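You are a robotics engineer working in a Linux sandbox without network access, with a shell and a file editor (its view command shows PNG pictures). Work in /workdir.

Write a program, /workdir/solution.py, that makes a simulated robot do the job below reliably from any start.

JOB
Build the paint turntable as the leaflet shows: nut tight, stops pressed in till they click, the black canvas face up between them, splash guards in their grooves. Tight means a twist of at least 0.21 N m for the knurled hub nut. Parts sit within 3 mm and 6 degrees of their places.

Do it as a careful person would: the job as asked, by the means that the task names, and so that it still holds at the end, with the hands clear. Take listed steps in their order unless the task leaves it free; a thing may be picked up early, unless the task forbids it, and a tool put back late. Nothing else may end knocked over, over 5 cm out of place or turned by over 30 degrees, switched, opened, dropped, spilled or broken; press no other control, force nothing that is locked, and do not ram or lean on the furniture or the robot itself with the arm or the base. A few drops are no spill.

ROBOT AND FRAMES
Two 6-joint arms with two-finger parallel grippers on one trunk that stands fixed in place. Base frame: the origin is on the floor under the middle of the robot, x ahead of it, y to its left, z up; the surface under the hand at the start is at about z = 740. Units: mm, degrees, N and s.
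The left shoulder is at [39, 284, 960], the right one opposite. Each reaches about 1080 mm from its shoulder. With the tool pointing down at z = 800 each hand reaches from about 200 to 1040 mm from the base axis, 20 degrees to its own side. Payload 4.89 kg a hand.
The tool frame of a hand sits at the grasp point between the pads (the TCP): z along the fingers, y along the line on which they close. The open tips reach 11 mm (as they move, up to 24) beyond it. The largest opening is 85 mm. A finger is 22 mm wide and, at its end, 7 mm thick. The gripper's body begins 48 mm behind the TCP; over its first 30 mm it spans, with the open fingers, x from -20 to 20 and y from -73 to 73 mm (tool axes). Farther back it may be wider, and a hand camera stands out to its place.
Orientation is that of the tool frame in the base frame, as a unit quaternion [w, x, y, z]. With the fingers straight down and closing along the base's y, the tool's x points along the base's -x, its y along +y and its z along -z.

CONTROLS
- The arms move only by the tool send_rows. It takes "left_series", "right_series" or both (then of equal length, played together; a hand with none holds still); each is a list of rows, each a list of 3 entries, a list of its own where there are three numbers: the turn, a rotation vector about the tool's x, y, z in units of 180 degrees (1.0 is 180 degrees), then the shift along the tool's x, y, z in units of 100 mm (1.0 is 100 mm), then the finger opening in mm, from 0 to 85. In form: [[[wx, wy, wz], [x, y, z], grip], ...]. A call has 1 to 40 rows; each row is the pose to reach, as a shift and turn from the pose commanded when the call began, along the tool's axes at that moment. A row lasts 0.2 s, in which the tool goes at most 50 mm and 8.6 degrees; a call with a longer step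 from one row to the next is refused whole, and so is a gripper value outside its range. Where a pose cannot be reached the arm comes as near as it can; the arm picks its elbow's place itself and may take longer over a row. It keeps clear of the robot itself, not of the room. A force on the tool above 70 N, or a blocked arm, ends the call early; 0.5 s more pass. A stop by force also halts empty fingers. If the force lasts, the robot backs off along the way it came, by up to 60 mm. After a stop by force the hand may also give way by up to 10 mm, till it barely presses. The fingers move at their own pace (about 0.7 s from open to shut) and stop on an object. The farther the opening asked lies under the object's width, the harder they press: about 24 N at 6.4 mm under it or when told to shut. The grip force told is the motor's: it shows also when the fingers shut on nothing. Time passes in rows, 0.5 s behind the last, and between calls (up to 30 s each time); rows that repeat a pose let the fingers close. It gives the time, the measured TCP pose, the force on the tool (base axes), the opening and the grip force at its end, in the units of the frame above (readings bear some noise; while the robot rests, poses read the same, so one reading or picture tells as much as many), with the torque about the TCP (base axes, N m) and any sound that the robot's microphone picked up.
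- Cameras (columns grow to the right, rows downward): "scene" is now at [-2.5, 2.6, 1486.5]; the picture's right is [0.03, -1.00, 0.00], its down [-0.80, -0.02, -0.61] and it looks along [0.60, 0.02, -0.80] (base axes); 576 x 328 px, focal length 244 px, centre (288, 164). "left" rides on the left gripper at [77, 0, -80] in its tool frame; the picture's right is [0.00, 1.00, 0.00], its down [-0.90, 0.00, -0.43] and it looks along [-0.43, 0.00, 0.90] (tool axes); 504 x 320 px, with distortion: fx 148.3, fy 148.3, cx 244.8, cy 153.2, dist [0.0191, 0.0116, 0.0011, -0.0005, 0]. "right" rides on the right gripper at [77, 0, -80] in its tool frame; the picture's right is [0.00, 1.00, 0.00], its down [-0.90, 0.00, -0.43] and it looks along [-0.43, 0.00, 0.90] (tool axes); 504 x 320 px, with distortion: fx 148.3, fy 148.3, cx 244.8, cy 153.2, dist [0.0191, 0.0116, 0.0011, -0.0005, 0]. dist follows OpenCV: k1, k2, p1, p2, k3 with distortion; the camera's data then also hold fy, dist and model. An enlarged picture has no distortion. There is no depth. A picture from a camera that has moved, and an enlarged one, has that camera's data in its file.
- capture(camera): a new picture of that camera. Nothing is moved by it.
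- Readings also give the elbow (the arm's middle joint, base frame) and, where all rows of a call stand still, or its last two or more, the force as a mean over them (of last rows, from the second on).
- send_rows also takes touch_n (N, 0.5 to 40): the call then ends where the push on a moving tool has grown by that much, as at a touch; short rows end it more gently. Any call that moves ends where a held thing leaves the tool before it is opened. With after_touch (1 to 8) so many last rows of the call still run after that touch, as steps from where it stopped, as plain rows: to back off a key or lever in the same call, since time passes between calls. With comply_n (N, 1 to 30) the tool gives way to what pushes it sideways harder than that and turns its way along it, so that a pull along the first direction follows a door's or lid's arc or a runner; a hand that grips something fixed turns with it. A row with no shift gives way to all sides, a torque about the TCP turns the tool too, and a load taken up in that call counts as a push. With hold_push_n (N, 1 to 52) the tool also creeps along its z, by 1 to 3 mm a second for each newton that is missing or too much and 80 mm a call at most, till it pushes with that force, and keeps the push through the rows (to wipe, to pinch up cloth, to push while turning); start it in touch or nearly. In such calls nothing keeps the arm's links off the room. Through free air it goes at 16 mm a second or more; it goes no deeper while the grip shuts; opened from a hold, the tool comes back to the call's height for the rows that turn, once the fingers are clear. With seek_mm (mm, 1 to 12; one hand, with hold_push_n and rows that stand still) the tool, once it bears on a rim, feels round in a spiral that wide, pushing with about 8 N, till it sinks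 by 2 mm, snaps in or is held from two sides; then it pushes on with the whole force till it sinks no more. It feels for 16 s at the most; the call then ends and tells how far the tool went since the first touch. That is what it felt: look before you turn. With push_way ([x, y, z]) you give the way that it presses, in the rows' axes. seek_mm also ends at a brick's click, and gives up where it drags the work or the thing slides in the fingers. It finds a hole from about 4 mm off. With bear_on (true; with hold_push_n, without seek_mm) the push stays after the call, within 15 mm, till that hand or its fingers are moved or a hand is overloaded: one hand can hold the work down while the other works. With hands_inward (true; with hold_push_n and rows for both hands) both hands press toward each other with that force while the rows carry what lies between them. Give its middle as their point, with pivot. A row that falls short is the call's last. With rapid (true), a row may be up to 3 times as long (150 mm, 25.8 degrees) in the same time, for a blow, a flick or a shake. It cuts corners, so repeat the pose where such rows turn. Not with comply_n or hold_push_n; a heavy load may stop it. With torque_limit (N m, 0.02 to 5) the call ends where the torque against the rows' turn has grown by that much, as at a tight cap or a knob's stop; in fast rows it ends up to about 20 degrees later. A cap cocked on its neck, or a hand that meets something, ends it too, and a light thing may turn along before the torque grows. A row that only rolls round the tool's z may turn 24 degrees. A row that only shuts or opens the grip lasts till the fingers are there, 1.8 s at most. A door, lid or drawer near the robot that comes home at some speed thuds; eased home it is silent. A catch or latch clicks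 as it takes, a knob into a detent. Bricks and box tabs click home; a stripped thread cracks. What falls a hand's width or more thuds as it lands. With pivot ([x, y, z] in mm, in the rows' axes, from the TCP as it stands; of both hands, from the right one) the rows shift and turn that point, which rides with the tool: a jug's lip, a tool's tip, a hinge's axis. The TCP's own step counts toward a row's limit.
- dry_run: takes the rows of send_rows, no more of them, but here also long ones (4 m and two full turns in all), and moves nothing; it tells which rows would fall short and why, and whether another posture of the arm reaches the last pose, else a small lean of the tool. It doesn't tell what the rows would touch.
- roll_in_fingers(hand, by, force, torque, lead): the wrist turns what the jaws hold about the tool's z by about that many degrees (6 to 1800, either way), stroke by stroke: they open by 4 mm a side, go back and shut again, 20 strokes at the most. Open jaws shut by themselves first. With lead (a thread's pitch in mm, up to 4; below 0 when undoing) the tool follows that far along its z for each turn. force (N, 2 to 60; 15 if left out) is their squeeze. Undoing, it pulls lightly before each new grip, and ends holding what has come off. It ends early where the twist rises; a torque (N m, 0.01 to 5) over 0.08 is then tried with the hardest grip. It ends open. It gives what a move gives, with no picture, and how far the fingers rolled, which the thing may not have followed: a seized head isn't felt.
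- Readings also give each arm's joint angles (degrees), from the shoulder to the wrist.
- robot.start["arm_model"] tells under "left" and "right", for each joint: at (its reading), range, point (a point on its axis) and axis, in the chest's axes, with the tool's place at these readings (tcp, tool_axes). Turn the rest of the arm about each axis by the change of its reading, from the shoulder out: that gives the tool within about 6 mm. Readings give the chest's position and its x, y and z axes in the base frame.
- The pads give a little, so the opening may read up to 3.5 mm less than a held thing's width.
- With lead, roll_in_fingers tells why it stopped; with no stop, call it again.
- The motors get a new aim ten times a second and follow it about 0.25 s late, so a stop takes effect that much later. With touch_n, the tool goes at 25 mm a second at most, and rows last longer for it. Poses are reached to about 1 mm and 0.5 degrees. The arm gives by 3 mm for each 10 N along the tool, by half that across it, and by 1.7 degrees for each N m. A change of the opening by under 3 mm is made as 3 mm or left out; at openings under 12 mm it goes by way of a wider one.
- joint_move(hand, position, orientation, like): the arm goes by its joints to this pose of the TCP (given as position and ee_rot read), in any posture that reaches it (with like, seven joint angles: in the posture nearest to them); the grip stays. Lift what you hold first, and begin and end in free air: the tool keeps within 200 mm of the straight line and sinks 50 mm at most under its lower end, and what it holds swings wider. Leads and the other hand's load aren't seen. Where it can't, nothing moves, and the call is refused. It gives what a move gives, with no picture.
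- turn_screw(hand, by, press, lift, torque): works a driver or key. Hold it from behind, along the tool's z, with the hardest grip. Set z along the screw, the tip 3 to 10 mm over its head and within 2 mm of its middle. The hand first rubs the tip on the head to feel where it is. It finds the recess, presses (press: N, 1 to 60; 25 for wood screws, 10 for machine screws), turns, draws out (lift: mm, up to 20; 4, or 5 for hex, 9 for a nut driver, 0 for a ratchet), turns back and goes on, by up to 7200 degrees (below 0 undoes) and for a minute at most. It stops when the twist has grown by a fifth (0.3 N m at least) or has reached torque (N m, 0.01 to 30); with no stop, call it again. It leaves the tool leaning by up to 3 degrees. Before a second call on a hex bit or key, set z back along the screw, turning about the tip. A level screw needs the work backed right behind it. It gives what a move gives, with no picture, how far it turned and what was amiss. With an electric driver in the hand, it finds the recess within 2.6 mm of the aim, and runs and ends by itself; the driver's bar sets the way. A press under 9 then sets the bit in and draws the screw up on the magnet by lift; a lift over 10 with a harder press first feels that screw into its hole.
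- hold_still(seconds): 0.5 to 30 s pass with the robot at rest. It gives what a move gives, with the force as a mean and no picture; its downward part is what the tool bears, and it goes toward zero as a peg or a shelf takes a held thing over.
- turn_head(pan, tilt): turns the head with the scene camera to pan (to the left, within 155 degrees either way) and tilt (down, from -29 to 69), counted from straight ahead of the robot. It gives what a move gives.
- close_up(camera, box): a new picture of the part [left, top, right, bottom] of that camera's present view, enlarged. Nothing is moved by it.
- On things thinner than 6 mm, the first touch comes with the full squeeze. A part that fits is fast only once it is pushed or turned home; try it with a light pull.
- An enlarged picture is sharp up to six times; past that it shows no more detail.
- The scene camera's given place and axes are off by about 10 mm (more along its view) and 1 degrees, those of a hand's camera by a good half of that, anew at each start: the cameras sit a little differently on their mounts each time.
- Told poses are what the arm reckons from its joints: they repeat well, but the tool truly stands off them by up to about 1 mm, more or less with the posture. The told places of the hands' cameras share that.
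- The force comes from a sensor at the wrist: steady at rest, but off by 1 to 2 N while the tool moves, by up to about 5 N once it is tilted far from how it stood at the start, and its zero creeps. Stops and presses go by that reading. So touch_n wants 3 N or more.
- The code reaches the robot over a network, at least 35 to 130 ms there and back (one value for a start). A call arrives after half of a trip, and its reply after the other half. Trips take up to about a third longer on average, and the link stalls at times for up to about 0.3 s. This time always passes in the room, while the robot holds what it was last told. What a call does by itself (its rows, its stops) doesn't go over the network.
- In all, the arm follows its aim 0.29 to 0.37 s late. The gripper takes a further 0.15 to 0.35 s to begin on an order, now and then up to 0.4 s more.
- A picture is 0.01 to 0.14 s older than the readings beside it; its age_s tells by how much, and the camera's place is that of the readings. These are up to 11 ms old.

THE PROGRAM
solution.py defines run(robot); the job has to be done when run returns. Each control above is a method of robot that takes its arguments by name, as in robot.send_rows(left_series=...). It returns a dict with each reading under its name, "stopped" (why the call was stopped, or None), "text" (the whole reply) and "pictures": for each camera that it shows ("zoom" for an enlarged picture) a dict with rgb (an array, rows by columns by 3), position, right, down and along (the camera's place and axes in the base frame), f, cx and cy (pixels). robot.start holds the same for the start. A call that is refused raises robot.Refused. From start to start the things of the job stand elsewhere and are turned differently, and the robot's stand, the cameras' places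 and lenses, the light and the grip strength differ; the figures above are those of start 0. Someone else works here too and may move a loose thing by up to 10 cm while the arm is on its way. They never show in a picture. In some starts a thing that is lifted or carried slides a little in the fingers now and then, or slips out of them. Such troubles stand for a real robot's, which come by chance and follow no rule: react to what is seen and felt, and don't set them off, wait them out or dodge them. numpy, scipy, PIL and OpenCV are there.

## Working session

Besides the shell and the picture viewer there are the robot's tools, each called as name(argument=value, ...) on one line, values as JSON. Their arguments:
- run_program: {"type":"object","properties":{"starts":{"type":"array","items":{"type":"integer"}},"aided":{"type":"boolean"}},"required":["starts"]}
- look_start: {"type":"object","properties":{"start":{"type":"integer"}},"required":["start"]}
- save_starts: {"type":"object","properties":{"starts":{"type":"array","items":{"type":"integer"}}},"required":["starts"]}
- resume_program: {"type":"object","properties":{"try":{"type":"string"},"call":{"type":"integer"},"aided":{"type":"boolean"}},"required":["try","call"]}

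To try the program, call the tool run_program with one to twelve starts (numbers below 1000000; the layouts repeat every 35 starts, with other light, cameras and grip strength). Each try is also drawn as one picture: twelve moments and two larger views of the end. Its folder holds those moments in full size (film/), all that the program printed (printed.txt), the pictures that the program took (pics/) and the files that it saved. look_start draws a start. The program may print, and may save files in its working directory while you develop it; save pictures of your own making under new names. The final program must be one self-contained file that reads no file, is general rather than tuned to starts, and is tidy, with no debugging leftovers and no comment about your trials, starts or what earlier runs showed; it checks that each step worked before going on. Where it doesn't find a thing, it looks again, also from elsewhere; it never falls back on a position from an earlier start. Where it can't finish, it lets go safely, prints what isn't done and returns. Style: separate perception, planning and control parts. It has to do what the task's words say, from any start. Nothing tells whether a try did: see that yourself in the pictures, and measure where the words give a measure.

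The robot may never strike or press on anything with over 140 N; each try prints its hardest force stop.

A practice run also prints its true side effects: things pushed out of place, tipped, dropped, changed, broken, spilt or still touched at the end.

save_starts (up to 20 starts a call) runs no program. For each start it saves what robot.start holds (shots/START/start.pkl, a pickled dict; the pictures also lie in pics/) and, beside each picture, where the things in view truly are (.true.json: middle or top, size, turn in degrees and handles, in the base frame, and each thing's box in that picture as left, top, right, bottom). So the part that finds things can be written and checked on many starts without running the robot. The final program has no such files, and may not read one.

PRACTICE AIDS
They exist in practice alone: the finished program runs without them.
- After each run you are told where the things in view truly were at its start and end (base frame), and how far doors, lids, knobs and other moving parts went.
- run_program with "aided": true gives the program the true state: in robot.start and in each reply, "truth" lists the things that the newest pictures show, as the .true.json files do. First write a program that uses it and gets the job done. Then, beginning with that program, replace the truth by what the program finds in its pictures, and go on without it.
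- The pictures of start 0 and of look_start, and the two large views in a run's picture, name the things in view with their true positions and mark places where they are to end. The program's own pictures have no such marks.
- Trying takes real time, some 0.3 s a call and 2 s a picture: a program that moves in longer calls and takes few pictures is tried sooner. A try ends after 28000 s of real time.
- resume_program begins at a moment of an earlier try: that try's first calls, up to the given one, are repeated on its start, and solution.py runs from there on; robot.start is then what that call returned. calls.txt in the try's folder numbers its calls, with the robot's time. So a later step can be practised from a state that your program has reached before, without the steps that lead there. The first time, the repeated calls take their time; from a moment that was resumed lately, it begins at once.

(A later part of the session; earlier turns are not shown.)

```bash
cd /workdir; cat src/a_head.py src/b_geom.py src/c_kit.py
```

```text
"""Builds the paint turntable of the leaflet with two arms and their hand cameras.

Parts of this file: geometry, perception, planning, control, and the job's steps.
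Units are mm, degrees, N and s; places are in the robot's base frame.
"""
import collections
import functools
import itertools
import math

import cv2
import numpy as np
from scipy.optimize import least_squares
from scipy.spatial.distance import cdist
from scipy.spatial.transform import Rotation

# ======================================================================================
# Geometry
# ======================================================================================

EX, EY, EZ = np.eye(3)
TOOL_DOWN = np.diag([-1.0, 1.0, -1.0])
ASKEW = 2.5  # a thing tilted less than this counts as level


def vec(*values):
    return np.array(values, float)


def unit(v):
    return v / np.linalg.norm(v, axis=-1, keepdims=True)


def rot(rotvec):
    """Rotation matrix of a rotation vector in degrees."""
    return Rotation.from_rotvec(rotvec, degrees=True).as_matrix()


def rotvec_of(R):
    return Rotation.from_matrix(R).as_rotvec(degrees=True)


def heading(yaw):
    return vec(math.cos(math.radians(yaw)), math.sin(math.radians(yaw)), 0.0)


def wrap(angle, period=360.0):
    return (angle + period / 2) % period - period / 2


class Pose:
    """A rigid placement: axes R and origin p."""

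    def __init__(self, p=(0.0, 0.0, 0.0), R=None):
        self.p = np.array(p, float)
        self.R = np.eye(3) if R is None else np.array(R, float)

    def __matmul__(self, other):
        return Pose(self.p + self.R @ other.p, self.R @ other.R)

    def __call__(self, points):
        return np.asarray(points, float) @ self.R.T + self.p

    def inv(self):
        return Pose(-self.R.T @ self.p, self.R.T)

    def shifted(self, by):
        return Pose(self.p + by, self.R)

    def raised(self, dz):
        return self.shifted(dz * EZ)

    def at_height(self, z):
        return self.raised(z - self.p[2])

    def turned(self, rotvec, about=None):
        """Turned by a rotation vector of the outer frame, about a point (its own origin by default)."""
        about = self.p if about is None else about
        Q = rot(rotvec)
        return Pose(about + Q @ (self.p - about), Q @ self.R)

    def toward(self, other, t):
        return Pose(self.p + t * (other.p - self.p), self.R @ rot(t * rotvec_of(self.R.T @ other.R)))

    def gap(self, other):
        """Distance and angle to another pose."""
        return np.linalg.norm(other.p - self.p), np.linalg.norm(rotvec_of(self.R.T @ other.R))

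    def levelled(self):
        return upright(*self.p, self.yaw)

    @property
    def yaw(self):
        return bearing_of(self.R[:, 0])

    @property
    def tilt(self):
        return math.degrees(math.acos(np.clip(self.R[2, 2], -1, 1)))


def upright(x, y, z, yaw=0.0):
    return Pose((x, y, z), rot(yaw * EZ))


def tool_down(p, yaw=0.0, lean=0.0):
    """A tool pointing down, its camera on the side opposite to heading(yaw), its tip leant toward that heading."""
    return Pose(p, rot(yaw * EZ) @ rot(-lean * EY) @ TOOL_DOWN)


def tool_level(p, yaw, pitch, camera_side):
    """A tool pointing along heading(yaw) and pitched down, its fingers one over the other."""
    z, y = heading(yaw), camera_side * EZ
    return Pose(p, rot(pitch * np.cross(EZ, z)) @ np.c_[np.cross(y, z), y, z])


def bearing_of(v):
    return math.degrees(math.atan2(v[1], v[0]))


def flat(v):
    return v * vec(1, 1, 0)


class Solid:
    """A box with half sizes along the axes of a pose or, if round, the cylinder about its z axis that fits in it."""

    def __init__(self, pose, half, is_round=False):
        self.pose, self.half, self.is_round = pose, np.array(half, float), is_round

    def placed(self, pose):
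        return Solid(pose @ self.pose, self.half, self.is_round)

    def grown(self, by):
        return Solid(self.pose, self.half + by, self.is_round)

    def hides(self, eye, points, slack=0.15):
        """Which of the points lie behind this solid, as seen from the eye."""
        o, d = (eye - self.pose.p) @ self.pose.R, (points - eye) @ self.pose.R
        d, half = np.where(np.abs(d) < 1e-9, 1e-9, d), self.half - slack
        near, far = (-half - o) / d, (half - o) / d
        enter, leave = np.minimum(near, far).max(axis=1), np.maximum(near, far).min(axis=1)
        if self.is_round:
            a, b = (d[:, :2] ** 2).sum(axis=1), d[:, :2] @ o[:2]
            root = np.sqrt(np.maximum(b * b - a * (o[:2] @ o[:2] - half[0] ** 2), 0))
            enter, leave = np.maximum(enter, (-b - root) / a), np.minimum(leave, (-b + root) / a)
        return np.maximum(enter, 0) < np.minimum(leave, 1)


class Solids:
    """Many solids, stacked for measuring distances."""

    def __init__(self, solids):
        self.p, self.R = np.array([s.pose.p for s in solids]), np.array([s.pose.R for s in solids])
        self.half, self.is_round = np.array([s.half for s in solids]), np.array([s.is_round for s in solids])

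    def distances(self, points):
        """The distance of each point from each solid, below 0 inside it; a row for each solid."""
        q = np.abs((points - self.p[:, None]) @ self.R)
        q[self.is_round, :, 0] = np.hypot(q[self.is_round, :, 0], q[self.is_round, :, 1])
        q[self.is_round, :, 1] = 0
        d = q - self.half[:, None]
        return np.sqrt((np.maximum(d, 0) ** 2).sum(axis=-1)) + np.minimum(d.max(axis=-1), 0)


def block(low, high):
    return Solid(Pose(np.add(low, high) / 2), np.abs(np.subtract(high, low)) / 2)


def slab(half_x, half_y, low, high, x=0.0, y=0.0):
    return block((x - half_x, y - half_y, low), (x + half_x, y + half_y, high))


def drum(radius, low, high):
    return Solid(Pose((0, 0, (low + high) / 2)), (radius, radius, (high - low) / 2), True)


# ======================================================================================
# The kit: each shape has its origin in the middle of its foot
# ======================================================================================

TABLE_Z = 740.0
PLATE_TOP, SPINDLE_TOP, POST_TOP, GROOVE = 17.0, 47.0, 87.0, 122.5
HUB_DECK, STUD_TOP, BAR_HEIGHT, STOP_CIRCLE, NUT_PITCH = 24.0, 57.0, 14.0, 82.0, 1.5
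QUARTERS = (0.0, 90.0, 180.0, 270.0)


def ring(radius, z, x=0.0, y=0.0):
    """Edge samples, as rows of place and direction, round a level circle."""
    t = np.linspace(0, 2 * math.pi, int(12 + 3 * radius), endpoint=False)
    return np.c_[x + radius * np.cos(t), y + radius * np.sin(t), np.full(len(t), z), -np.sin(t), np.cos(t), 0 * t]


def line(start, end, spacing):
    start, way = np.array(start, float), np.subtract(end, start)
    count = max(2, round(np.linalg.norm(way) / spacing))
    t = (np.arange(count) + 1.0) / (count + 1)
    return np.c_[start + t[:, None] * way, np.tile(unit(way), (count, 1))]


def outline(corners, z, spacing):
    return np.vstack([line((*a, z), (*b, z), spacing) for a, b in zip(corners, [*corners[1:], corners[0]])])


def rectangle(half_x, half_y, x=0.0, y=0.0):
    return [(x + half_x, y + half_y), (x - half_x, y + half_y), (x - half_x, y - half_y), (x + half_x, y - half_y)]


def prism(corners, low, high, spacing):
    uprights = [line((*c, low), (*c, high), spacing) for c in corners]
    return np.vstack([outline(corners, low, spacing), outline(corners, high, spacing), *uprights])


def placed_edges(edges, pose):
    return np.c_[pose(edges[:, :3]), edges[:, 3:] @ pose.R.T]


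def four_times(edges):
    return np.vstack([placed_edges(edges, upright(0, 0, 0, yaw)) for yaw in QUARTERS])


class Shape:
    """What a kind of thing looks like and what room it takes.

    face is the solid whose top shows its colour, period the turn after which it looks the same (0 if round),
    barrels are upright round walls (radius, low, high) whose outline depends on where they are seen from,
    and rests are the tilts at which it may come to lie when it falls.
    """

    def __init__(self, name, colour, period, solids, edges, barrels=(), face=None, rests=()):
        self.name, self.colour, self.period, self.rests = name, colour, period, rests
        self.solids, self.edges, self.barrels = solids, np.vstack(edges), barrels
        self.height, self.middle = self.edges[:, 2].max(), solids[0].pose.p
        self.radius = np.hypot(self.edges[:, 0], self.edges[:, 1]).max()
        self._describe_face(face or solids[0])

    def _describe_face(self, face):
        """Places to sample when searching: the face's core, spots all over it, its rim from inside and outside."""
        half, circle = face.half, np.array([heading(30.0 * k) for k in range(12)])
        self.detail = min(half[:2].max() / 14, half[:2].min(), max(3.5, half[:2].min() / 22))
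        self.apart = np.clip(1.2 * half, 8, 140) * (1.6 if self.period == 180 else 1.0)
        self.core = face.pose(0.72 * half[:2].min() * circle[::2] + half[2] * EZ)
        if face.is_round:
            spots, rim, outward = np.vstack([0.6 * circle, 0.82 * circle]), circle, circle
        else:
            spots = np.array([(x, y, 0) for x in np.linspace(-0.92, 0.92, 12) for y in (-0.7, 0, 0.7)])
            outward = np.repeat(circle[::3], 2, axis=0)
            rim = outward + np.cross(EZ, outward) * np.tile([[0.4], [-0.4]], (4, 1))
        self.spots = face.pose((spots + EZ) * half)
        self.inside = face.pose((rim + EZ) * half - outward * np.minimum(3.0, 0.6 * half))
        self.outside = face.pose((rim + EZ) * half + outward * 3.5)
        points, normal = self.edges[:, :3], face.pose.R[:, 2]
        hidden = np.any([s.hides(face.pose(1e4 * EZ), points + 0.3 * normal) for s in self.solids], axis=0)
        on_top = ((points - face.pose.p) @ normal > half[2] - 0.8) & (np.abs(self.edges[:, 3:] @ normal) < 0.5)
        self.crest = self.edges[on_top & ~hidden]
        self.outline = (self.crest if self.radius > 50 else self.edges)[::2, :3]

    def laid(self, R, spot):
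        """The pose with these axes in which the shape's middle lies over a spot and its lowest edge as high as that."""
        return Pose(spot - flat(R @ self.middle) - (self.edges[:, :3] @ R[2]).min() * EZ, R)

    def edges_from(self, eye):
        """All edge samples, with the outlines of round walls for an eye in the shape's frame."""
        found, bearing = [self.edges], bearing_of(eye)
        for radius, low, high in self.barrels:
            if math.hypot(eye[0], eye[1]) > 1.5 * radius:
                spread = math.degrees(math.acos(radius / math.hypot(eye[0], eye[1])))
                for foot in (radius * heading(bearing + spread), radius * heading(bearing - spread)):
                    found.append(line(foot + low * EZ, foot + high * EZ, 2.0))
        return np.vstack(found)


def _base():
    half = [(110.6, 110.6), (119.25, 110.6), (119.25, 117.6), (125.75, 117.6), (125.75, 110.6), (134.2, 110.6)]
    top = half + [(134.2, 134.2)] + [c[::-1] for c in half[:0:-1]]
    post = [outline(top, POST_TOP, 3.0)]
    post += [line((*c, PLATE_TOP), (*c, POST_TOP), 9.0) for c in rectangle(11.85, 11.85, GROOVE, GROOVE)]
    post += [line((134, -110, PLATE_TOP), (134, 110, PLATE_TOP), 6.0)]
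    solids = [slab(134, 134, 0, PLATE_TOP), drum(5, PLATE_TOP, SPINDLE_TOP - 3),
              drum(3.2, PLATE_TOP, SPINDLE_TOP)]
    solids += [slab(11.8, 11.8, PLATE_TOP, POST_TOP, x, y) for x, y in rectangle(GROOVE, GROOVE)]
    return Shape("base", "wood", 90, solids, [four_times(np.vstack(post)), ring(3.2, SPINDLE_TOP)],
                 [(5, PLATE_TOP + 14, SPINDLE_TOP - 4)])


def _hub():
    lug = [(13.2, 13.2), (23.5, 13.2), (19.0, 19.0), (13.2, 23.5)]
    lugs = four_times(np.vstack([outline(lug, 30, 1.5), line((13.2, 13.2, 24), (23.5, 13.2, 24), 2.0),
                                 line((13.2, 13.2, 24), (13.2, 23.5, 24), 2.0)]))
    solids = [drum(27.8, 0, HUB_DECK - 0.4), drum(5, HUB_DECK, STUD_TOP - 4),
              drum(3, HUB_DECK, STUD_TOP)]
    solids += [slab(3.5, 3.5, HUB_DECK, 30, x, y) for x, y in rectangle(16.7, 16.7)]
    return Shape("hub", "purple", 90, solids, [ring(28, 0.3), ring(27.9, HUB_DECK - 0.4), lugs, ring(3.0, STUD_TOP)],
                 [(28, 1, HUB_DECK - 1), (5, 32, STUD_TOP - 5)], rests=(25, 90, 130))


def _bar(colour, notch_up):
    flat, notched = (0.0, BAR_HEIGHT) if notch_up else (BAR_HEIGHT, 0.0)
    middle = BAR_HEIGHT / 2
    edges = [outline(rectangle(100, 12), flat, 4.0), outline(rectangle(12.5, 12), middle, 3.0),
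             ring(5.8, flat), ring(5.8, middle)]
    solids = [slab(12.5, 12, flat, middle)]
    for side in (1, -1):
        edges += [outline(rectangle(43.75, 12, side * 56.25), notched, 4.0)]
        edges += [ring(3.6, z, side * STOP_CIRCLE) for z in (0.0, BAR_HEIGHT)]
        edges += [line((side * 100, y, 0), (side * 100, y, BAR_HEIGHT), 3.0) for y in (12, -12)]
        solids += [slab(43.75, 12, 0, BAR_HEIGHT, side * 56.25)]
    return Shape(colour + " cross arm", colour, 180, solids, edges, face=slab(100, 12, 0, BAR_HEIGHT))


def _disc(name, colour, radius, bore, height):
    """Its rims are bevelled."""
    edges = [ring(radius - 0.3, height - 0.1), ring(bore, height), ring(radius - 0.2, 0.1)]
    return Shape(name, colour, 0, [drum(radius - 0.3, 0, height - 0.1)], edges,
                 [(radius - 0.1, 1, height - 1)] if height > 5 else [], rests=(25, 55, 90))


def _leaflet():
    """The board leans back from its foot, which runs along x; it faces +y."""
    board = Pose((0, 0, 3), rot(-60.5 * EX)) @ Pose((0, -151.5, 0))
    edges = placed_edges(outline(rectangle(211.7, 151.5), 0, 10.0), board)
    return Shape("leaflet", "paper", 360, [slab(211.7, 151.5, -3, 0).placed(board)], [edges])


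def _board(name, colour, period, half_x, half_y, height, spacing):
    return Shape(name, colour, period, [slab(half_x, half_y, 0, height)],
                 [prism(rectangle(half_x, half_y), 0, height, spacing)])


BASE, HUB, LEAFLET = _base(), _hub(), _leaflet()
ORANGE_BAR, GREEN_BAR = _bar("orange", True), _bar("green", False)
WASHER = _disc("washer", "steel", 17.0, 5.85, 2.0)
BEARING = _disc("thrust bearing", "steel", 20.0, 5.9, 11.0)
NUT = _disc("hub nut", "black", 15.75, 5.25, 14.0)
STOP = Shape("stop", "red", 0, [drum(12.8, 0, 9.3), drum(5, 9, 21), drum(3, 9, 24), drum(3.5, -10, 0)],
             [ring(12.8, 0), ring(12.85, 9.3), ring(3, 24)], [(13, 1, 8.5), (5, 12, 20)], rests=(46, 90, 125))
CANVAS = _board("canvas", "black", 90, 75, 75, 18, 5.0)
GUARD = _board("splash guard", "white", 180, 117, 2.5, 95, 5.0)
GUARD.edges = np.vstack([GUARD.edges] + [line((x, -2.5, 95), (x, 2.5, 95), 0.6) for x in (117, -117)])


class Thing:
    """A thing of some shape where it is believed to be, and the thing that it is mounted on."""

    def __init__(self, shape, pose):
        self.shape, self.pose, self.parent = shape, pose, None

    def solids(self):
        return [s.placed(self.pose) for s in self.shape.solids]

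    def rides_on(self, other):
        return self is other or (self.parent is not None and self.parent.rides_on(other))
```

```bash
cd /workdir; cat src/d_see.py src/e_kin.py
```

```text
# ======================================================================================
# Perception: finding the kit's shapes in pictures
# ======================================================================================

FREE = 50.0
RESTING = vec(FREE, FREE, 0.05, 0.1, 0.1, FREE)
UNSURE = vec(FREE, FREE, 6.0, 1.0, 1.0, FREE)
FALLEN = vec(20.0, 20.0, 20.0, 10.0, 10.0, FREE)
SIZE_DOUBT = 0.7  # per cent

# hue and its tolerance, range of saturation, range of brightness against that of the picture
COLOURS = {
    "wood": (36, 16, (0.16, 0.58), (0.5, 9)), "orange": (27, 14, (0.47, 9), (0.5, 9)),
    "green": (148, 22, (0.36, 9), (0.25, 9)), "purple": (268, 22, (0.32, 9), (0.25, 9)),
    "red": (358, 14, (0.52, 9), (0.35, 9)), "black": (0, 360, (-9, 0.45), (-9, 0.62)),
    "steel": (0, 360, (-9, 0.22), (0.45, 9)), "white": (0, 360, (-9, 0.2), (1.0, 9)),
    "paper": (0, 360, (-9, 0.3), (0.7, 9))}


def nudged(pose, x, axes=np.eye(3)):
    """A pose shifted by x[:3] and turned by x[3:], both along the given axes."""
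    return pose.turned(axes @ x[3:]).shifted(axes @ x[:3])


def sample(image, pixels):
    pixels = np.asarray(pixels, np.float32)
    blocks = [cv2.remap(image, block, None, cv2.INTER_LINEAR, borderMode=cv2.BORDER_REPLICATE)
              for block in np.array_split(pixels, 1 + len(pixels) // 30000)]
    return np.concatenate(blocks)


def within(value, limits, softness):
    return np.clip(0.5 + np.minimum(value - limits[0], limits[1] - value) / softness, 0, 1)


def unhidden(eye, points, solids):
    """Which of the points none of the solids hides from the eye."""
    seen = np.ones(len(points), bool)
    if len(points) and len(solids):
        middle = points.mean(axis=0)
        spread, way = np.linalg.norm(points - middle, axis=1).max(), middle - eye
        centres = np.array([s.pose.p for s in solids]) - eye
        off_line = centres - np.clip(centres @ way / (way @ way), 0, 1)[:, None] * way
        for k in np.flatnonzero(np.linalg.norm(off_line, axis=1) - spread
                                < np.linalg.norm([s.half for s in solids], axis=1)):
            seen &= ~solids[k].hides(eye, points)
    return seen


class View:
    """An undistorted picture, its camera, and the robot's own solids that may hide things in it."""

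    def __init__(self, picture, correction=Pose(), blockers=(), brightness=None):
        axes = np.c_[picture["right"], picture["down"], picture["along"]]
        self.told = Pose(picture["position"], Rotation.from_matrix(axes).as_matrix())
        self.camera, self.blockers = self.told @ correction, list(blockers)
        self.f, self.centre = picture["f"], vec(picture["cx"], picture["cy"]) - 0.5
        self.rgb = cv2.GaussianBlur(np.asarray(picture["rgb"], np.float32) / 255, (0, 0), 0.8)
        self.lab = cv2.cvtColor(self.rgb, cv2.COLOR_RGB2Lab)
        self.hsv = cv2.cvtColor(self.rgb, cv2.COLOR_RGB2HSV)
        self.size = vec(*self.lab.shape[1::-1])
        self.faint = 0.35 + 1.6 * np.median(np.linalg.norm(np.gradient(self.lab, axis=0), axis=-1))
        self.brightness = brightness or float(np.percentile(self.hsv[..., 2], 60))

    def project(self, points, camera=None):
        camera = camera or self.camera
        q = (points - camera.p) @ camera.R
        return self.centre + self.f * q[..., :2] / np.maximum(q[..., 2:], 1e-3)

    def covers(self, pixels, border=2.0):
        return np.all((pixels >= border) & (pixels <= self.size - 1 - border), axis=-1)

    def shows(self, points, solids=()):
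        """Which of the points lie in the picture and behind nothing."""
        seen = self.covers(self.project(points))
        seen[seen] = unhidden(self.camera.p, points[seen], [*self.blockers, *solids])
        return seen

    def pixel_size(self, point):
        return max((point - self.camera.p) @ self.camera.R[:, 2], 40.0) / self.f

    def tint(self, colour):
        """How much each pixel looks like a colour, from 0 to 1."""
        hue, tolerance, saturation, brightness = COLOURS[colour]
        return (within(wrap(self.hsv[..., 0] - hue), (-tolerance, tolerance), 8)
                * within(self.hsv[..., 1], saturation, 0.12)
                * within(self.hsv[..., 2] / self.brightness, brightness, 0.25)).astype(np.float32)

    def edge_field(self, blur):
        """The direction across the edge at each pixel as a doubled angle, weighted by how plain the edge is."""
        dy, dx = np.gradient(cv2.GaussianBlur(self.lab, (0, 0), blur), axis=(0, 1))
        xx, yy, xy = (dx * dx).sum(axis=-1), (dy * dy).sum(axis=-1), (dx * dy).sum(axis=-1)
        slope = np.sqrt(xx + yy) + 1e-6
        return (np.dstack([xx - yy, 2 * xy]) / (slope * (slope + 3.0 / math.hypot(1, blur)))[..., None]).astype("f4")

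    def edge_offsets(self, pixels, normals, width):
        """For each sample, the offset along its normal to the likeliest edge nearby, and how plain that edge is."""
        steps = np.arange(-math.ceil(2.5 * width) - 2, math.ceil(2.5 * width) + 2.1, 0.5)
        across = pixels[:, None] + steps[:, None] * normals[:, None]
        along = normals[:, None, ::-1] * vec(1, -1)
        profile = sum(sample(self.lab, across + t * along) for t in (-1.2, 0.0, 1.2)) / 3
        slope = np.linalg.norm(profile[:, 2:] - profile[:, :-2], axis=-1)
        before, here, after, steps = slope[:, :-2], slope[:, 1:-1], slope[:, 2:], steps[2:-2]
        merit = ((here >= before) & (here > after)) * np.sqrt(here) * np.exp(-0.5 * (steps / (1.3 * width)) ** 2)
        merit *= here ** 2 / (here ** 2 + self.faint ** 2)
        pick = np.arange(len(pixels)), merit.argmax(axis=1)
        a, b, c = before[pick], here[pick], after[pick]
        offsets = steps[pick[1]] + np.clip(0.25 * (a - c) / np.minimum(a - 2 * b + c, -1e-6), -0.5, 0.5)
        return offsets, (merit[pick] > 0) * b ** 4 / (b ** 4 + self.faint ** 4)


class Match:
    """The visible edges of a shape at a pose, paired with the edges in a view."""

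    def __init__(self, view, shape, pose, others, width):
        edges = shape.edges_from(pose.inv()(view.camera.p))
        edges = edges[unhidden(pose.inv()(view.camera.p), edges[:, :3], shape.solids)]
        seen = view.shows(pose(edges[:, :3]), others)
        edges, self.shown = edges[seen], seen.mean()
        pixels = view.project(pose(edges[:, :3]))
        ways = view.project(pose(edges[:, :3] + 0.1 * edges[:, 3:])) - pixels
        plain = np.linalg.norm(ways, axis=1) > 0.02 / view.pixel_size(pose.p)
        self.view, self.points, self.count = view, edges[plain, :3], int(plain.sum())
        self.normals = unit(ways[plain])[:, ::-1] * vec(-1, 1)
        self.offsets, self.weights = np.zeros(0), np.zeros(0)
        if self.count:
            self.offsets, self.weights = view.edge_offsets(pixels[plain], self.normals, width)
        self.targets = (pixels[plain] * self.normals).sum(axis=1) + self.offsets
        self.tolerance = max(0.9, 0.42 / view.pixel_size(pose.p))

    def errors(self, pose, camera=None):
        return (self.view.project(pose(self.points), camera) * self.normals).sum(axis=1) - self.targets

    def agreement(self, errors):
        """How many samples have an edge right where they should."""
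        return float((self.weights / (1 + (errors / self.tolerance) ** 4)).sum())


class Fit:
    """A pose with the share of its visible edges that the view bears out, and of its face that has its colour.

    Both are judged where the shape appears to be, which may be a little nearer or farther than it is.
    """

    def __init__(self, view, shape, pose, others, apparent):
        self.pose, self.match = pose, Match(view, shape, apparent, others, 1.5)
        self.count, self.shown = self.match.count, self.match.shown
        self.support = self.match.agreement(self.match.offsets) / max(self.count, 20)
        spots = apparent(shape.spots)
        seen = view.shows(spots, [*(s.placed(apparent) for s in shape.solids), *others])
        self.colour = sample(view.tint(shape.colour), view.project(spots)[None])[0, seen].mean() if seen.any() else 0.6
        self.merit = self.support * min(1.0, 0.3 + self.colour)


def refine(view, shape, guess, spread=RESTING, others=(), capture=2.5, axes=np.eye(3), second=None):
    """Fits the shape's edges to those in one view or two; spread is the doubt of the guess along and about the axes.

    A seventh unknown slides the shape along the line of sight, as blur and glare change how large it looks.
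    Of two views, the one that bears the pose out less gives the fit.
    """
    if not shape.period:
        spread = np.where(np.abs(np.r_[0, 0, 0, guess.R[:, 2] @ axes]) > 0.9, 0.01, spread)
    points, sight_lines = guess(shape.edges[::3, :3]), {}
    for v in filter(None, (view, second)):
        seen = v.shows(points, others)
        sight_lines[v] = points[seen if seen.any() else ...].mean(axis=0) - v.camera.p
    x, spread = np.zeros(7), np.r_[spread, SIZE_DOUBT]

    def apparent(v, x):
        return nudged(guess, x[:6], axes).shifted(x[6] / 100 * sight_lines[v])

    def equations(v, share):
        pose = apparent(v, x)
        pixel = v.pixel_size(pose.p)
        width = min(max(share * capture / pixel, 0.4 / pixel, 1.2), 14.0)
        match = Match(v, shape, pose, others, width)
        error = match.errors(pose)
        J = np.array([match.errors(apparent(v, x + 0.01 * e)) - error for e in np.eye(7)]).T / 0.01
        weight = match.weights * min(1.0, 30 / max(match.count, 1)) / (0.3 * width) ** 2
        return J, error, weight, np.full(match.count, 0.6 * max(width, 1 / pixel))

    for share in (1.0, 0.7, 0.45, 0.3, 0.15, 0.0, 0.0):
        J, error, weight, scale = map(np.concatenate, zip(*(equations(v, share) for v in sight_lines)))
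        step = np.zeros(7)
        for _ in range(4):
            w = weight / (1 + ((error + J @ step) / scale) ** 2) ** 2
            step = -np.linalg.solve(J.T @ (w[:, None] * J) + np.diag(spread ** -2), J.T @ (w * error) + x / spread ** 2)
        x += step
    fits = (Fit(v, shape, nudged(guess, x[:6], axes), others, apparent(v, x)) for v in sight_lines)
    return min(fits, key=lambda fit: fit.merit)


def slid_fit(view, thing, tool, spread, turns, capture, others=()):
    """The best fit of a held thing that may have slid along the pads and turned between them."""
    guesses = (thing.pose.turned(turn * tool.R[:, 1], tool(10 * EZ)).shifted(tool.R @ vec(x, 0, z))
               for turn in turns for x in (0, 3, -3) for z in (0, 3, 7))
    return max((refine(view, thing.shape, guess, spread, others, capture, tool.R) for guess in guesses),
               key=lambda fit: fit.support)


def thinned(rows, count):
    return rows[np.unique(np.linspace(0, len(rows) - 1, count).astype(int))]


def rough_poses(view, shape, guess, reach, turn, count, others, aside=math.inf):
    """The likeliest poses as high as the guess and within reach and turn of it, by colour and edge directions."""
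    pixel = view.pixel_size(guess.p)
    step = max(1.3 * pixel, shape.detail)
    ticks = step * np.arange(-(reach // step), reach // step + 1)
    places = np.stack(np.meshgrid(ticks, ticks, 0), axis=-1).reshape(-1, 3)
    places = guess.levelled()(places[(np.linalg.norm(places, axis=1) <= reach) & (np.abs(places[:, 1]) < aside)])
    spin = min(turn, shape.period / 2)
    turns = np.linspace(-spin, spin, 1 + 2 * math.ceil(math.radians(spin) * shape.radius / step))
    axes = np.array([rot(t * EZ) @ guess.R for t in turns])
    tint = view.tint(shape.colour)

    def colour_at(points):
        pixels = view.project(points)
        return np.where(view.covers(pixels), sample(tint, pixels), 0.3).mean(axis=1)

    core = colour_at(places[:, None] + shape.core @ guess.R.T)
    if reach > 2 * shape.apart[:2].min():
        core *= view.shows(places + guess.R @ shape.core.mean(axis=0), others)
    places = places[np.argsort(-core)[:max(int((core > 0.33).sum()), 50)][:max(300000 // len(axes), 2000)]]
    colour = np.concatenate([colour_at(places[:, None] + thinned(shape.spots, 14) @ R.T) for R in axes])
    best = np.argsort(-colour)[:40000]
    places, axes, colour = places[best % len(places)], axes[best // len(places)], colour[best]
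    crest = thinned(shape.crest, 48)
    points = places[:, None] + crest[:, :3] @ axes.transpose(0, 2, 1)
    pixels = view.project(points)
    way = unit(view.project(points + 0.1 * crest[:, 3:] @ axes.transpose(0, 2, 1)) - pixels + 1e-9)
    field = sample(view.edge_field(max(0.5, 0.45 * step / pixel)), pixels) * view.covers(pixels)[..., None]
    edges = field[..., 0] * (way[..., 1] ** 2 - way[..., 0] ** 2) - field[..., 1] * 2 * way[..., 0] * way[..., 1]
    inside, outside = (colour_at(places[:, None] + rim @ axes.transpose(0, 2, 1))
                       for rim in (shape.inside, shape.outside))
    score, found = edges.mean(axis=1) + 0.25 * colour + 0.3 * (inside - outside), []
    while len(found) < count and score.max() > 0.2:
        k = score.argmax()
        found.append(Pose(places[k], axes[k]))
        score[np.linalg.norm((places - places[k]) @ axes[k] / shape.apart, axis=1) < 1] = 0
    return found


def search(view, shape, guess, reach, turn=180.0, count=3, spread=RESTING, others=()):
    """Fits of a shape that stands as high as the guess and within reach of it, the best first."""
    capture = 1.3 * max(shape.detail, 1.3 * view.pixel_size(guess.p))
    fits = []
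    for pose in rough_poses(view, shape, guess, reach, turn, count, others):
        tries = [refine(view, shape, pose, spread, others, capture)]
        if 0.25 < tries[0].merit < 0.8 and shape.period and shape.height < 30:
            way = pose.p - view.camera.p
            parallax = flat(way) * shape.height / max(-way[2], 50)
            tries += [refine(view, shape, tries[0].pose.shifted(k * parallax), spread, others) for k in (0.5, 1.0)]
        if shape.period == 180 and tries[0].merit > 0.3:
            tries += [refine(view, shape, slid, spread, others, capture)
                      for slid in rough_poses(view, shape, tries[0].pose, min(reach, 120), 0, 1, (), 5.0)]
        fits.append(max(tries, key=lambda fit: fit.merit))
    return sorted(fits, key=lambda fit: -fit.merit)


def patches(view, shape, centre, reach, count, others):
    """Places as high as centre and within reach of it that show a patch of the shape's colour and size."""
    ticks = np.arange(-reach, reach, shape.radius / 6)
    grid = centre + np.stack(np.meshgrid(ticks, ticks, 0), axis=-1)[:, :, 0]
    tint = sample(view.tint(shape.colour), view.project(grid))
    tint[tint > 0] *= view.shows(grid[tint > 0], others)
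    score = cv2.GaussianBlur(tint, (0, 0), 3.5) - cv2.GaussianBlur(tint, (0, 0), 9)
    peaks = (score == cv2.dilate(score, np.ones((11, 11)))) & (score > 0.15)
    return grid[peaks][np.argsort(-score[peaks])[:count]]


def fallen_fits(view, shape, spot, reach, others):
    """Fits of a shape that leans or lies on its side, on a floor as high as a spot and within reach of that."""
    def refined(pose, capture):
        return refine(view, shape, pose, FALLEN, others, capture, pose.R)

    fits = search(view, shape, upright(*spot), reach, spread=FALLEN, others=others)
    spins = np.arange(0, shape.period or 1, 30)
    for middle in patches(view, shape, spot + shape.radius * EZ, reach, 2, others) if shape.rests else ():
        turns = [rot(yaw * EZ) @ rot(tilt * EY) @ rot(spin * EZ)
                 for tilt in shape.rests for yaw in range(0, 360, 30) for spin in spins]
        tries = [refined(Pose(middle - R @ shape.middle, R), 0.35 * shape.radius) for R in turns]
        fits += sorted(tries, key=lambda fit: -fit.support)[:3]
    return [max(fit, refined(fit.pose, 2.5), key=lambda f: f.merit) for fit in fits if fit.merit > 0.35]


def mount_error(matches, pose):
    """From one camera's matches of a resting thing: the error of its mount, the thing's pose, the worst agreement."""
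    spread = vec(FREE, FREE, 0.15, 0.1, 0.1, FREE, 5.0, 5.0, 12.0, 0.6, 0.6, 0.6)

    def errors(x):
        return [m.errors(nudged(pose, x[:6]), m.view.told @ nudged(Pose(), x[6:])) for m in matches]

    def residuals(x):
        weighted = [e * np.sqrt(m.weights * min(1.0, 30 / max(m.count, 1)) / (1 + (m.offsets / m.tolerance) ** 4))
                    / (0.4 * m.tolerance) for m, e in zip(matches, errors(x))]
        return np.concatenate([*weighted, x / spread])

    x = least_squares(residuals, np.zeros(12), x_scale=spread).x
    worst = min(m.agreement(e / 2) / max(m.agreement(m.offsets), 1.0) for m, e in zip(matches, errors(x)))
    return nudged(Pose(), x[6:]), nudged(pose, x[:6]), worst


def gripper_blockers(opening):
    """Solids in the tool frame that hide things from the hand's own camera."""
    tip, half = tip_reach(opening), opening / 2
    solids = [block((-22, -40, -100), (22, 40, -52))]
    for side in (1, -1):
        solids += [block((-11.8, side * (half - 0.6), tip - 40), (11.8, side * (half + 8.5), tip + 0.8)),
                   block((-9, side * half, tip - 45), (9, side * (half + 16), tip - 6)),
                   block((-21, side * min(half, 15), -95), (21, side * 80, tip - 34))]
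    return solids


# ======================================================================================
# Planning: the arms' kinematics and clearances
# ======================================================================================

SHOULDER = vec(60.0, 420.0, 960.0)
UPPER_ARM, FOREARM, WRIST_LINK, HAND_LENGTH = 425.0, 392.0, 100.0, 242.0
UPPER_ARM_OFFSET, FOREARM_OFFSET, HAND_OFFSET = 138.0, 7.0, 134.0
JOINT_LOW = vec(-165, -90, 9, -62, -165, -171)
JOINT_HIGH = vec(165, 108, 160, 268, 165, 171)
MIRROR = {"left": vec(1, 1, 1), "right": vec(1, -1, 1)}


def tip_reach(opening):
    """How far the fingertips reach beyond the TCP."""
    return math.sqrt(57.15 ** 2 - (opening / 2 - 4.9) ** 2) - 32.0


def _arm_plane(swivel):
    """Returns the normal of the arm's plane and a function from an angle off the vertical to a direction in it."""
    out = heading(-swivel)
    return np.cross(EZ, out), lambda t: math.sin(math.radians(t)) * out + math.cos(math.radians(t)) * EZ


def _wrist_axes(q):
    normal, way = _arm_plane(q[0])
    slope = q[1] + q[2] - q[3] + 90
    z = math.sin(math.radians(q[4])) * way(slope + 90) - math.cos(math.radians(q[4])) * normal
    return way(slope), z


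def solve_joints(side, tool, flipped=False, near_roll=0.0):
    """The six joint angles for a tool pose, or None; flipped picks the wrist that lies over a level tool."""
    m = MIRROR[side]
    p, R = tool.p * m, tool.R * np.outer(m, m)
    wrist = p - HAND_LENGTH * R[:, 2] - SHOULDER
    span = math.hypot(wrist[0], wrist[1])
    if span < HAND_OFFSET + 40:
        return None
    swivel = -math.degrees(math.atan2(wrist[1], wrist[0]) + math.asin(HAND_OFFSET / span))
    normal, way = _arm_plane(swivel)
    sign = -1 if flipped else 1
    bend = sign * math.degrees(math.acos(np.clip(-R[:, 2] @ normal, -1, 1)))
    slope = math.degrees(math.atan2(sign * R[:, 2] @ way(90), sign * R[2, 2])) - 90
    end = wrist - WRIST_LINK * way(slope)
    r, h = end @ way(90), end[2]
    cosine = (r * r + h * h - UPPER_ARM ** 2 - FOREARM ** 2) / (2 * UPPER_ARM * FOREARM)
    if abs(cosine) > 1:
        return None
    elbow = math.acos(cosine)
    lift = math.atan2(r, h) - math.atan2(FOREARM * math.sin(elbow), UPPER_ARM + FOREARM * math.cos(elbow))
    lift, elbow = math.degrees(lift), math.degrees(elbow)
    pitch = wrap(lift + elbow + 90 - slope - 103) + 103
    x0 = -way(slope)
    roll = -math.degrees(math.atan2(R[:, 0] @ np.cross(R[:, 2], x0), R[:, 0] @ x0))
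    return vec(swivel, lift, elbow, pitch, bend, near_roll + wrap(roll - near_roll))


def tool_pose(side, q):
    """The tool pose at these joint angles."""
    normal, way = _arm_plane(q[0])
    a, z = _wrist_axes(q)
    p = (SHOULDER - HAND_OFFSET * normal + UPPER_ARM * way(q[1]) + FOREARM * way(q[1] + q[2])
         + WRIST_LINK * a + HAND_LENGTH * z)
    m = MIRROR[side]
    return Pose(p * m, np.c_[-a, np.cross(a, z), z] @ rot(-q[5] * EZ) * np.outer(m, m))


def joints_allowed(q):
    return q is not None and bool(np.all(q >= JOINT_LOW) and np.all(q <= JOINT_HIGH)) and q[4] > 7


def _chain(start, end, count, radius):
    return np.c_[np.linspace(start, end, count), np.full(count, radius)]


def link_balls(side, q):
    """Balls (x, y, z, radius) that cover the arm from the shoulder to the gripper's body."""
    normal, way = _arm_plane(q[0])
    a, z = _wrist_axes(q)
    upper = SHOULDER - UPPER_ARM_OFFSET * normal
    elbow = SHOULDER - FOREARM_OFFSET * normal + UPPER_ARM * way(q[1])
    w1 = elbow + FOREARM * way(q[1] + q[2])
    w2 = w1 - (HAND_OFFSET - FOREARM_OFFSET) * normal
    w3 = w2 + WRIST_LINK * a
    balls = np.vstack([
        _chain(upper, upper + UPPER_ARM * way(q[1]), 9, 60.0), _chain(elbow, w1, 15, 42.0),
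        _chain(w1 + 22 * normal, w2, 7, 42.0), _chain(w2 - 22 * a, w3, 6, 42.0),
        _chain(w3 - 32 * z, w3 + 112 * z, 9, 40.0)])
    balls[:, :3] *= MIRROR[side]
    return balls


@functools.lru_cache(maxsize=None)
def gripper_balls(opening):
    """Balls in the tool frame that cover the fingers, their links and the camera."""
    tip, half = tip_reach(opening), opening / 2
    knuckle = vec(0, 54 + 0.14 * opening, -72 - 0.09 * opening)
    parts = [_chain((x, half + 3.5, tip - 3.5), (x, half + 3.5, tip - 36), 6, 3.5) for x in (-7.5, 0, 7.5)]
    parts += [_chain((0, half + 7, tip - 13), (0, half + 8, tip - 40), 4, 6.5),
              _chain((0, half + 21, tip - 54), knuckle, 5, 13.0), _chain(knuckle, (0, 30, -88), 3, 12.0),
              _chain((0, 12, -70), (0, 24, -88), 2, 21.0)]
    finger = np.vstack(parts)
    extras = np.vstack([_chain((82, 0, -93), (45, 0, -114), 3, 19.0), _chain((-45, 0, -90), (-45, 0, -106), 2, 17.0)])
    return np.vstack([finger, finger * vec(1, -1, 1, 1), extras])


def placed_balls(balls, pose):
    return np.c_[pose(balls[:, :3]), balls[:, 3]]
```

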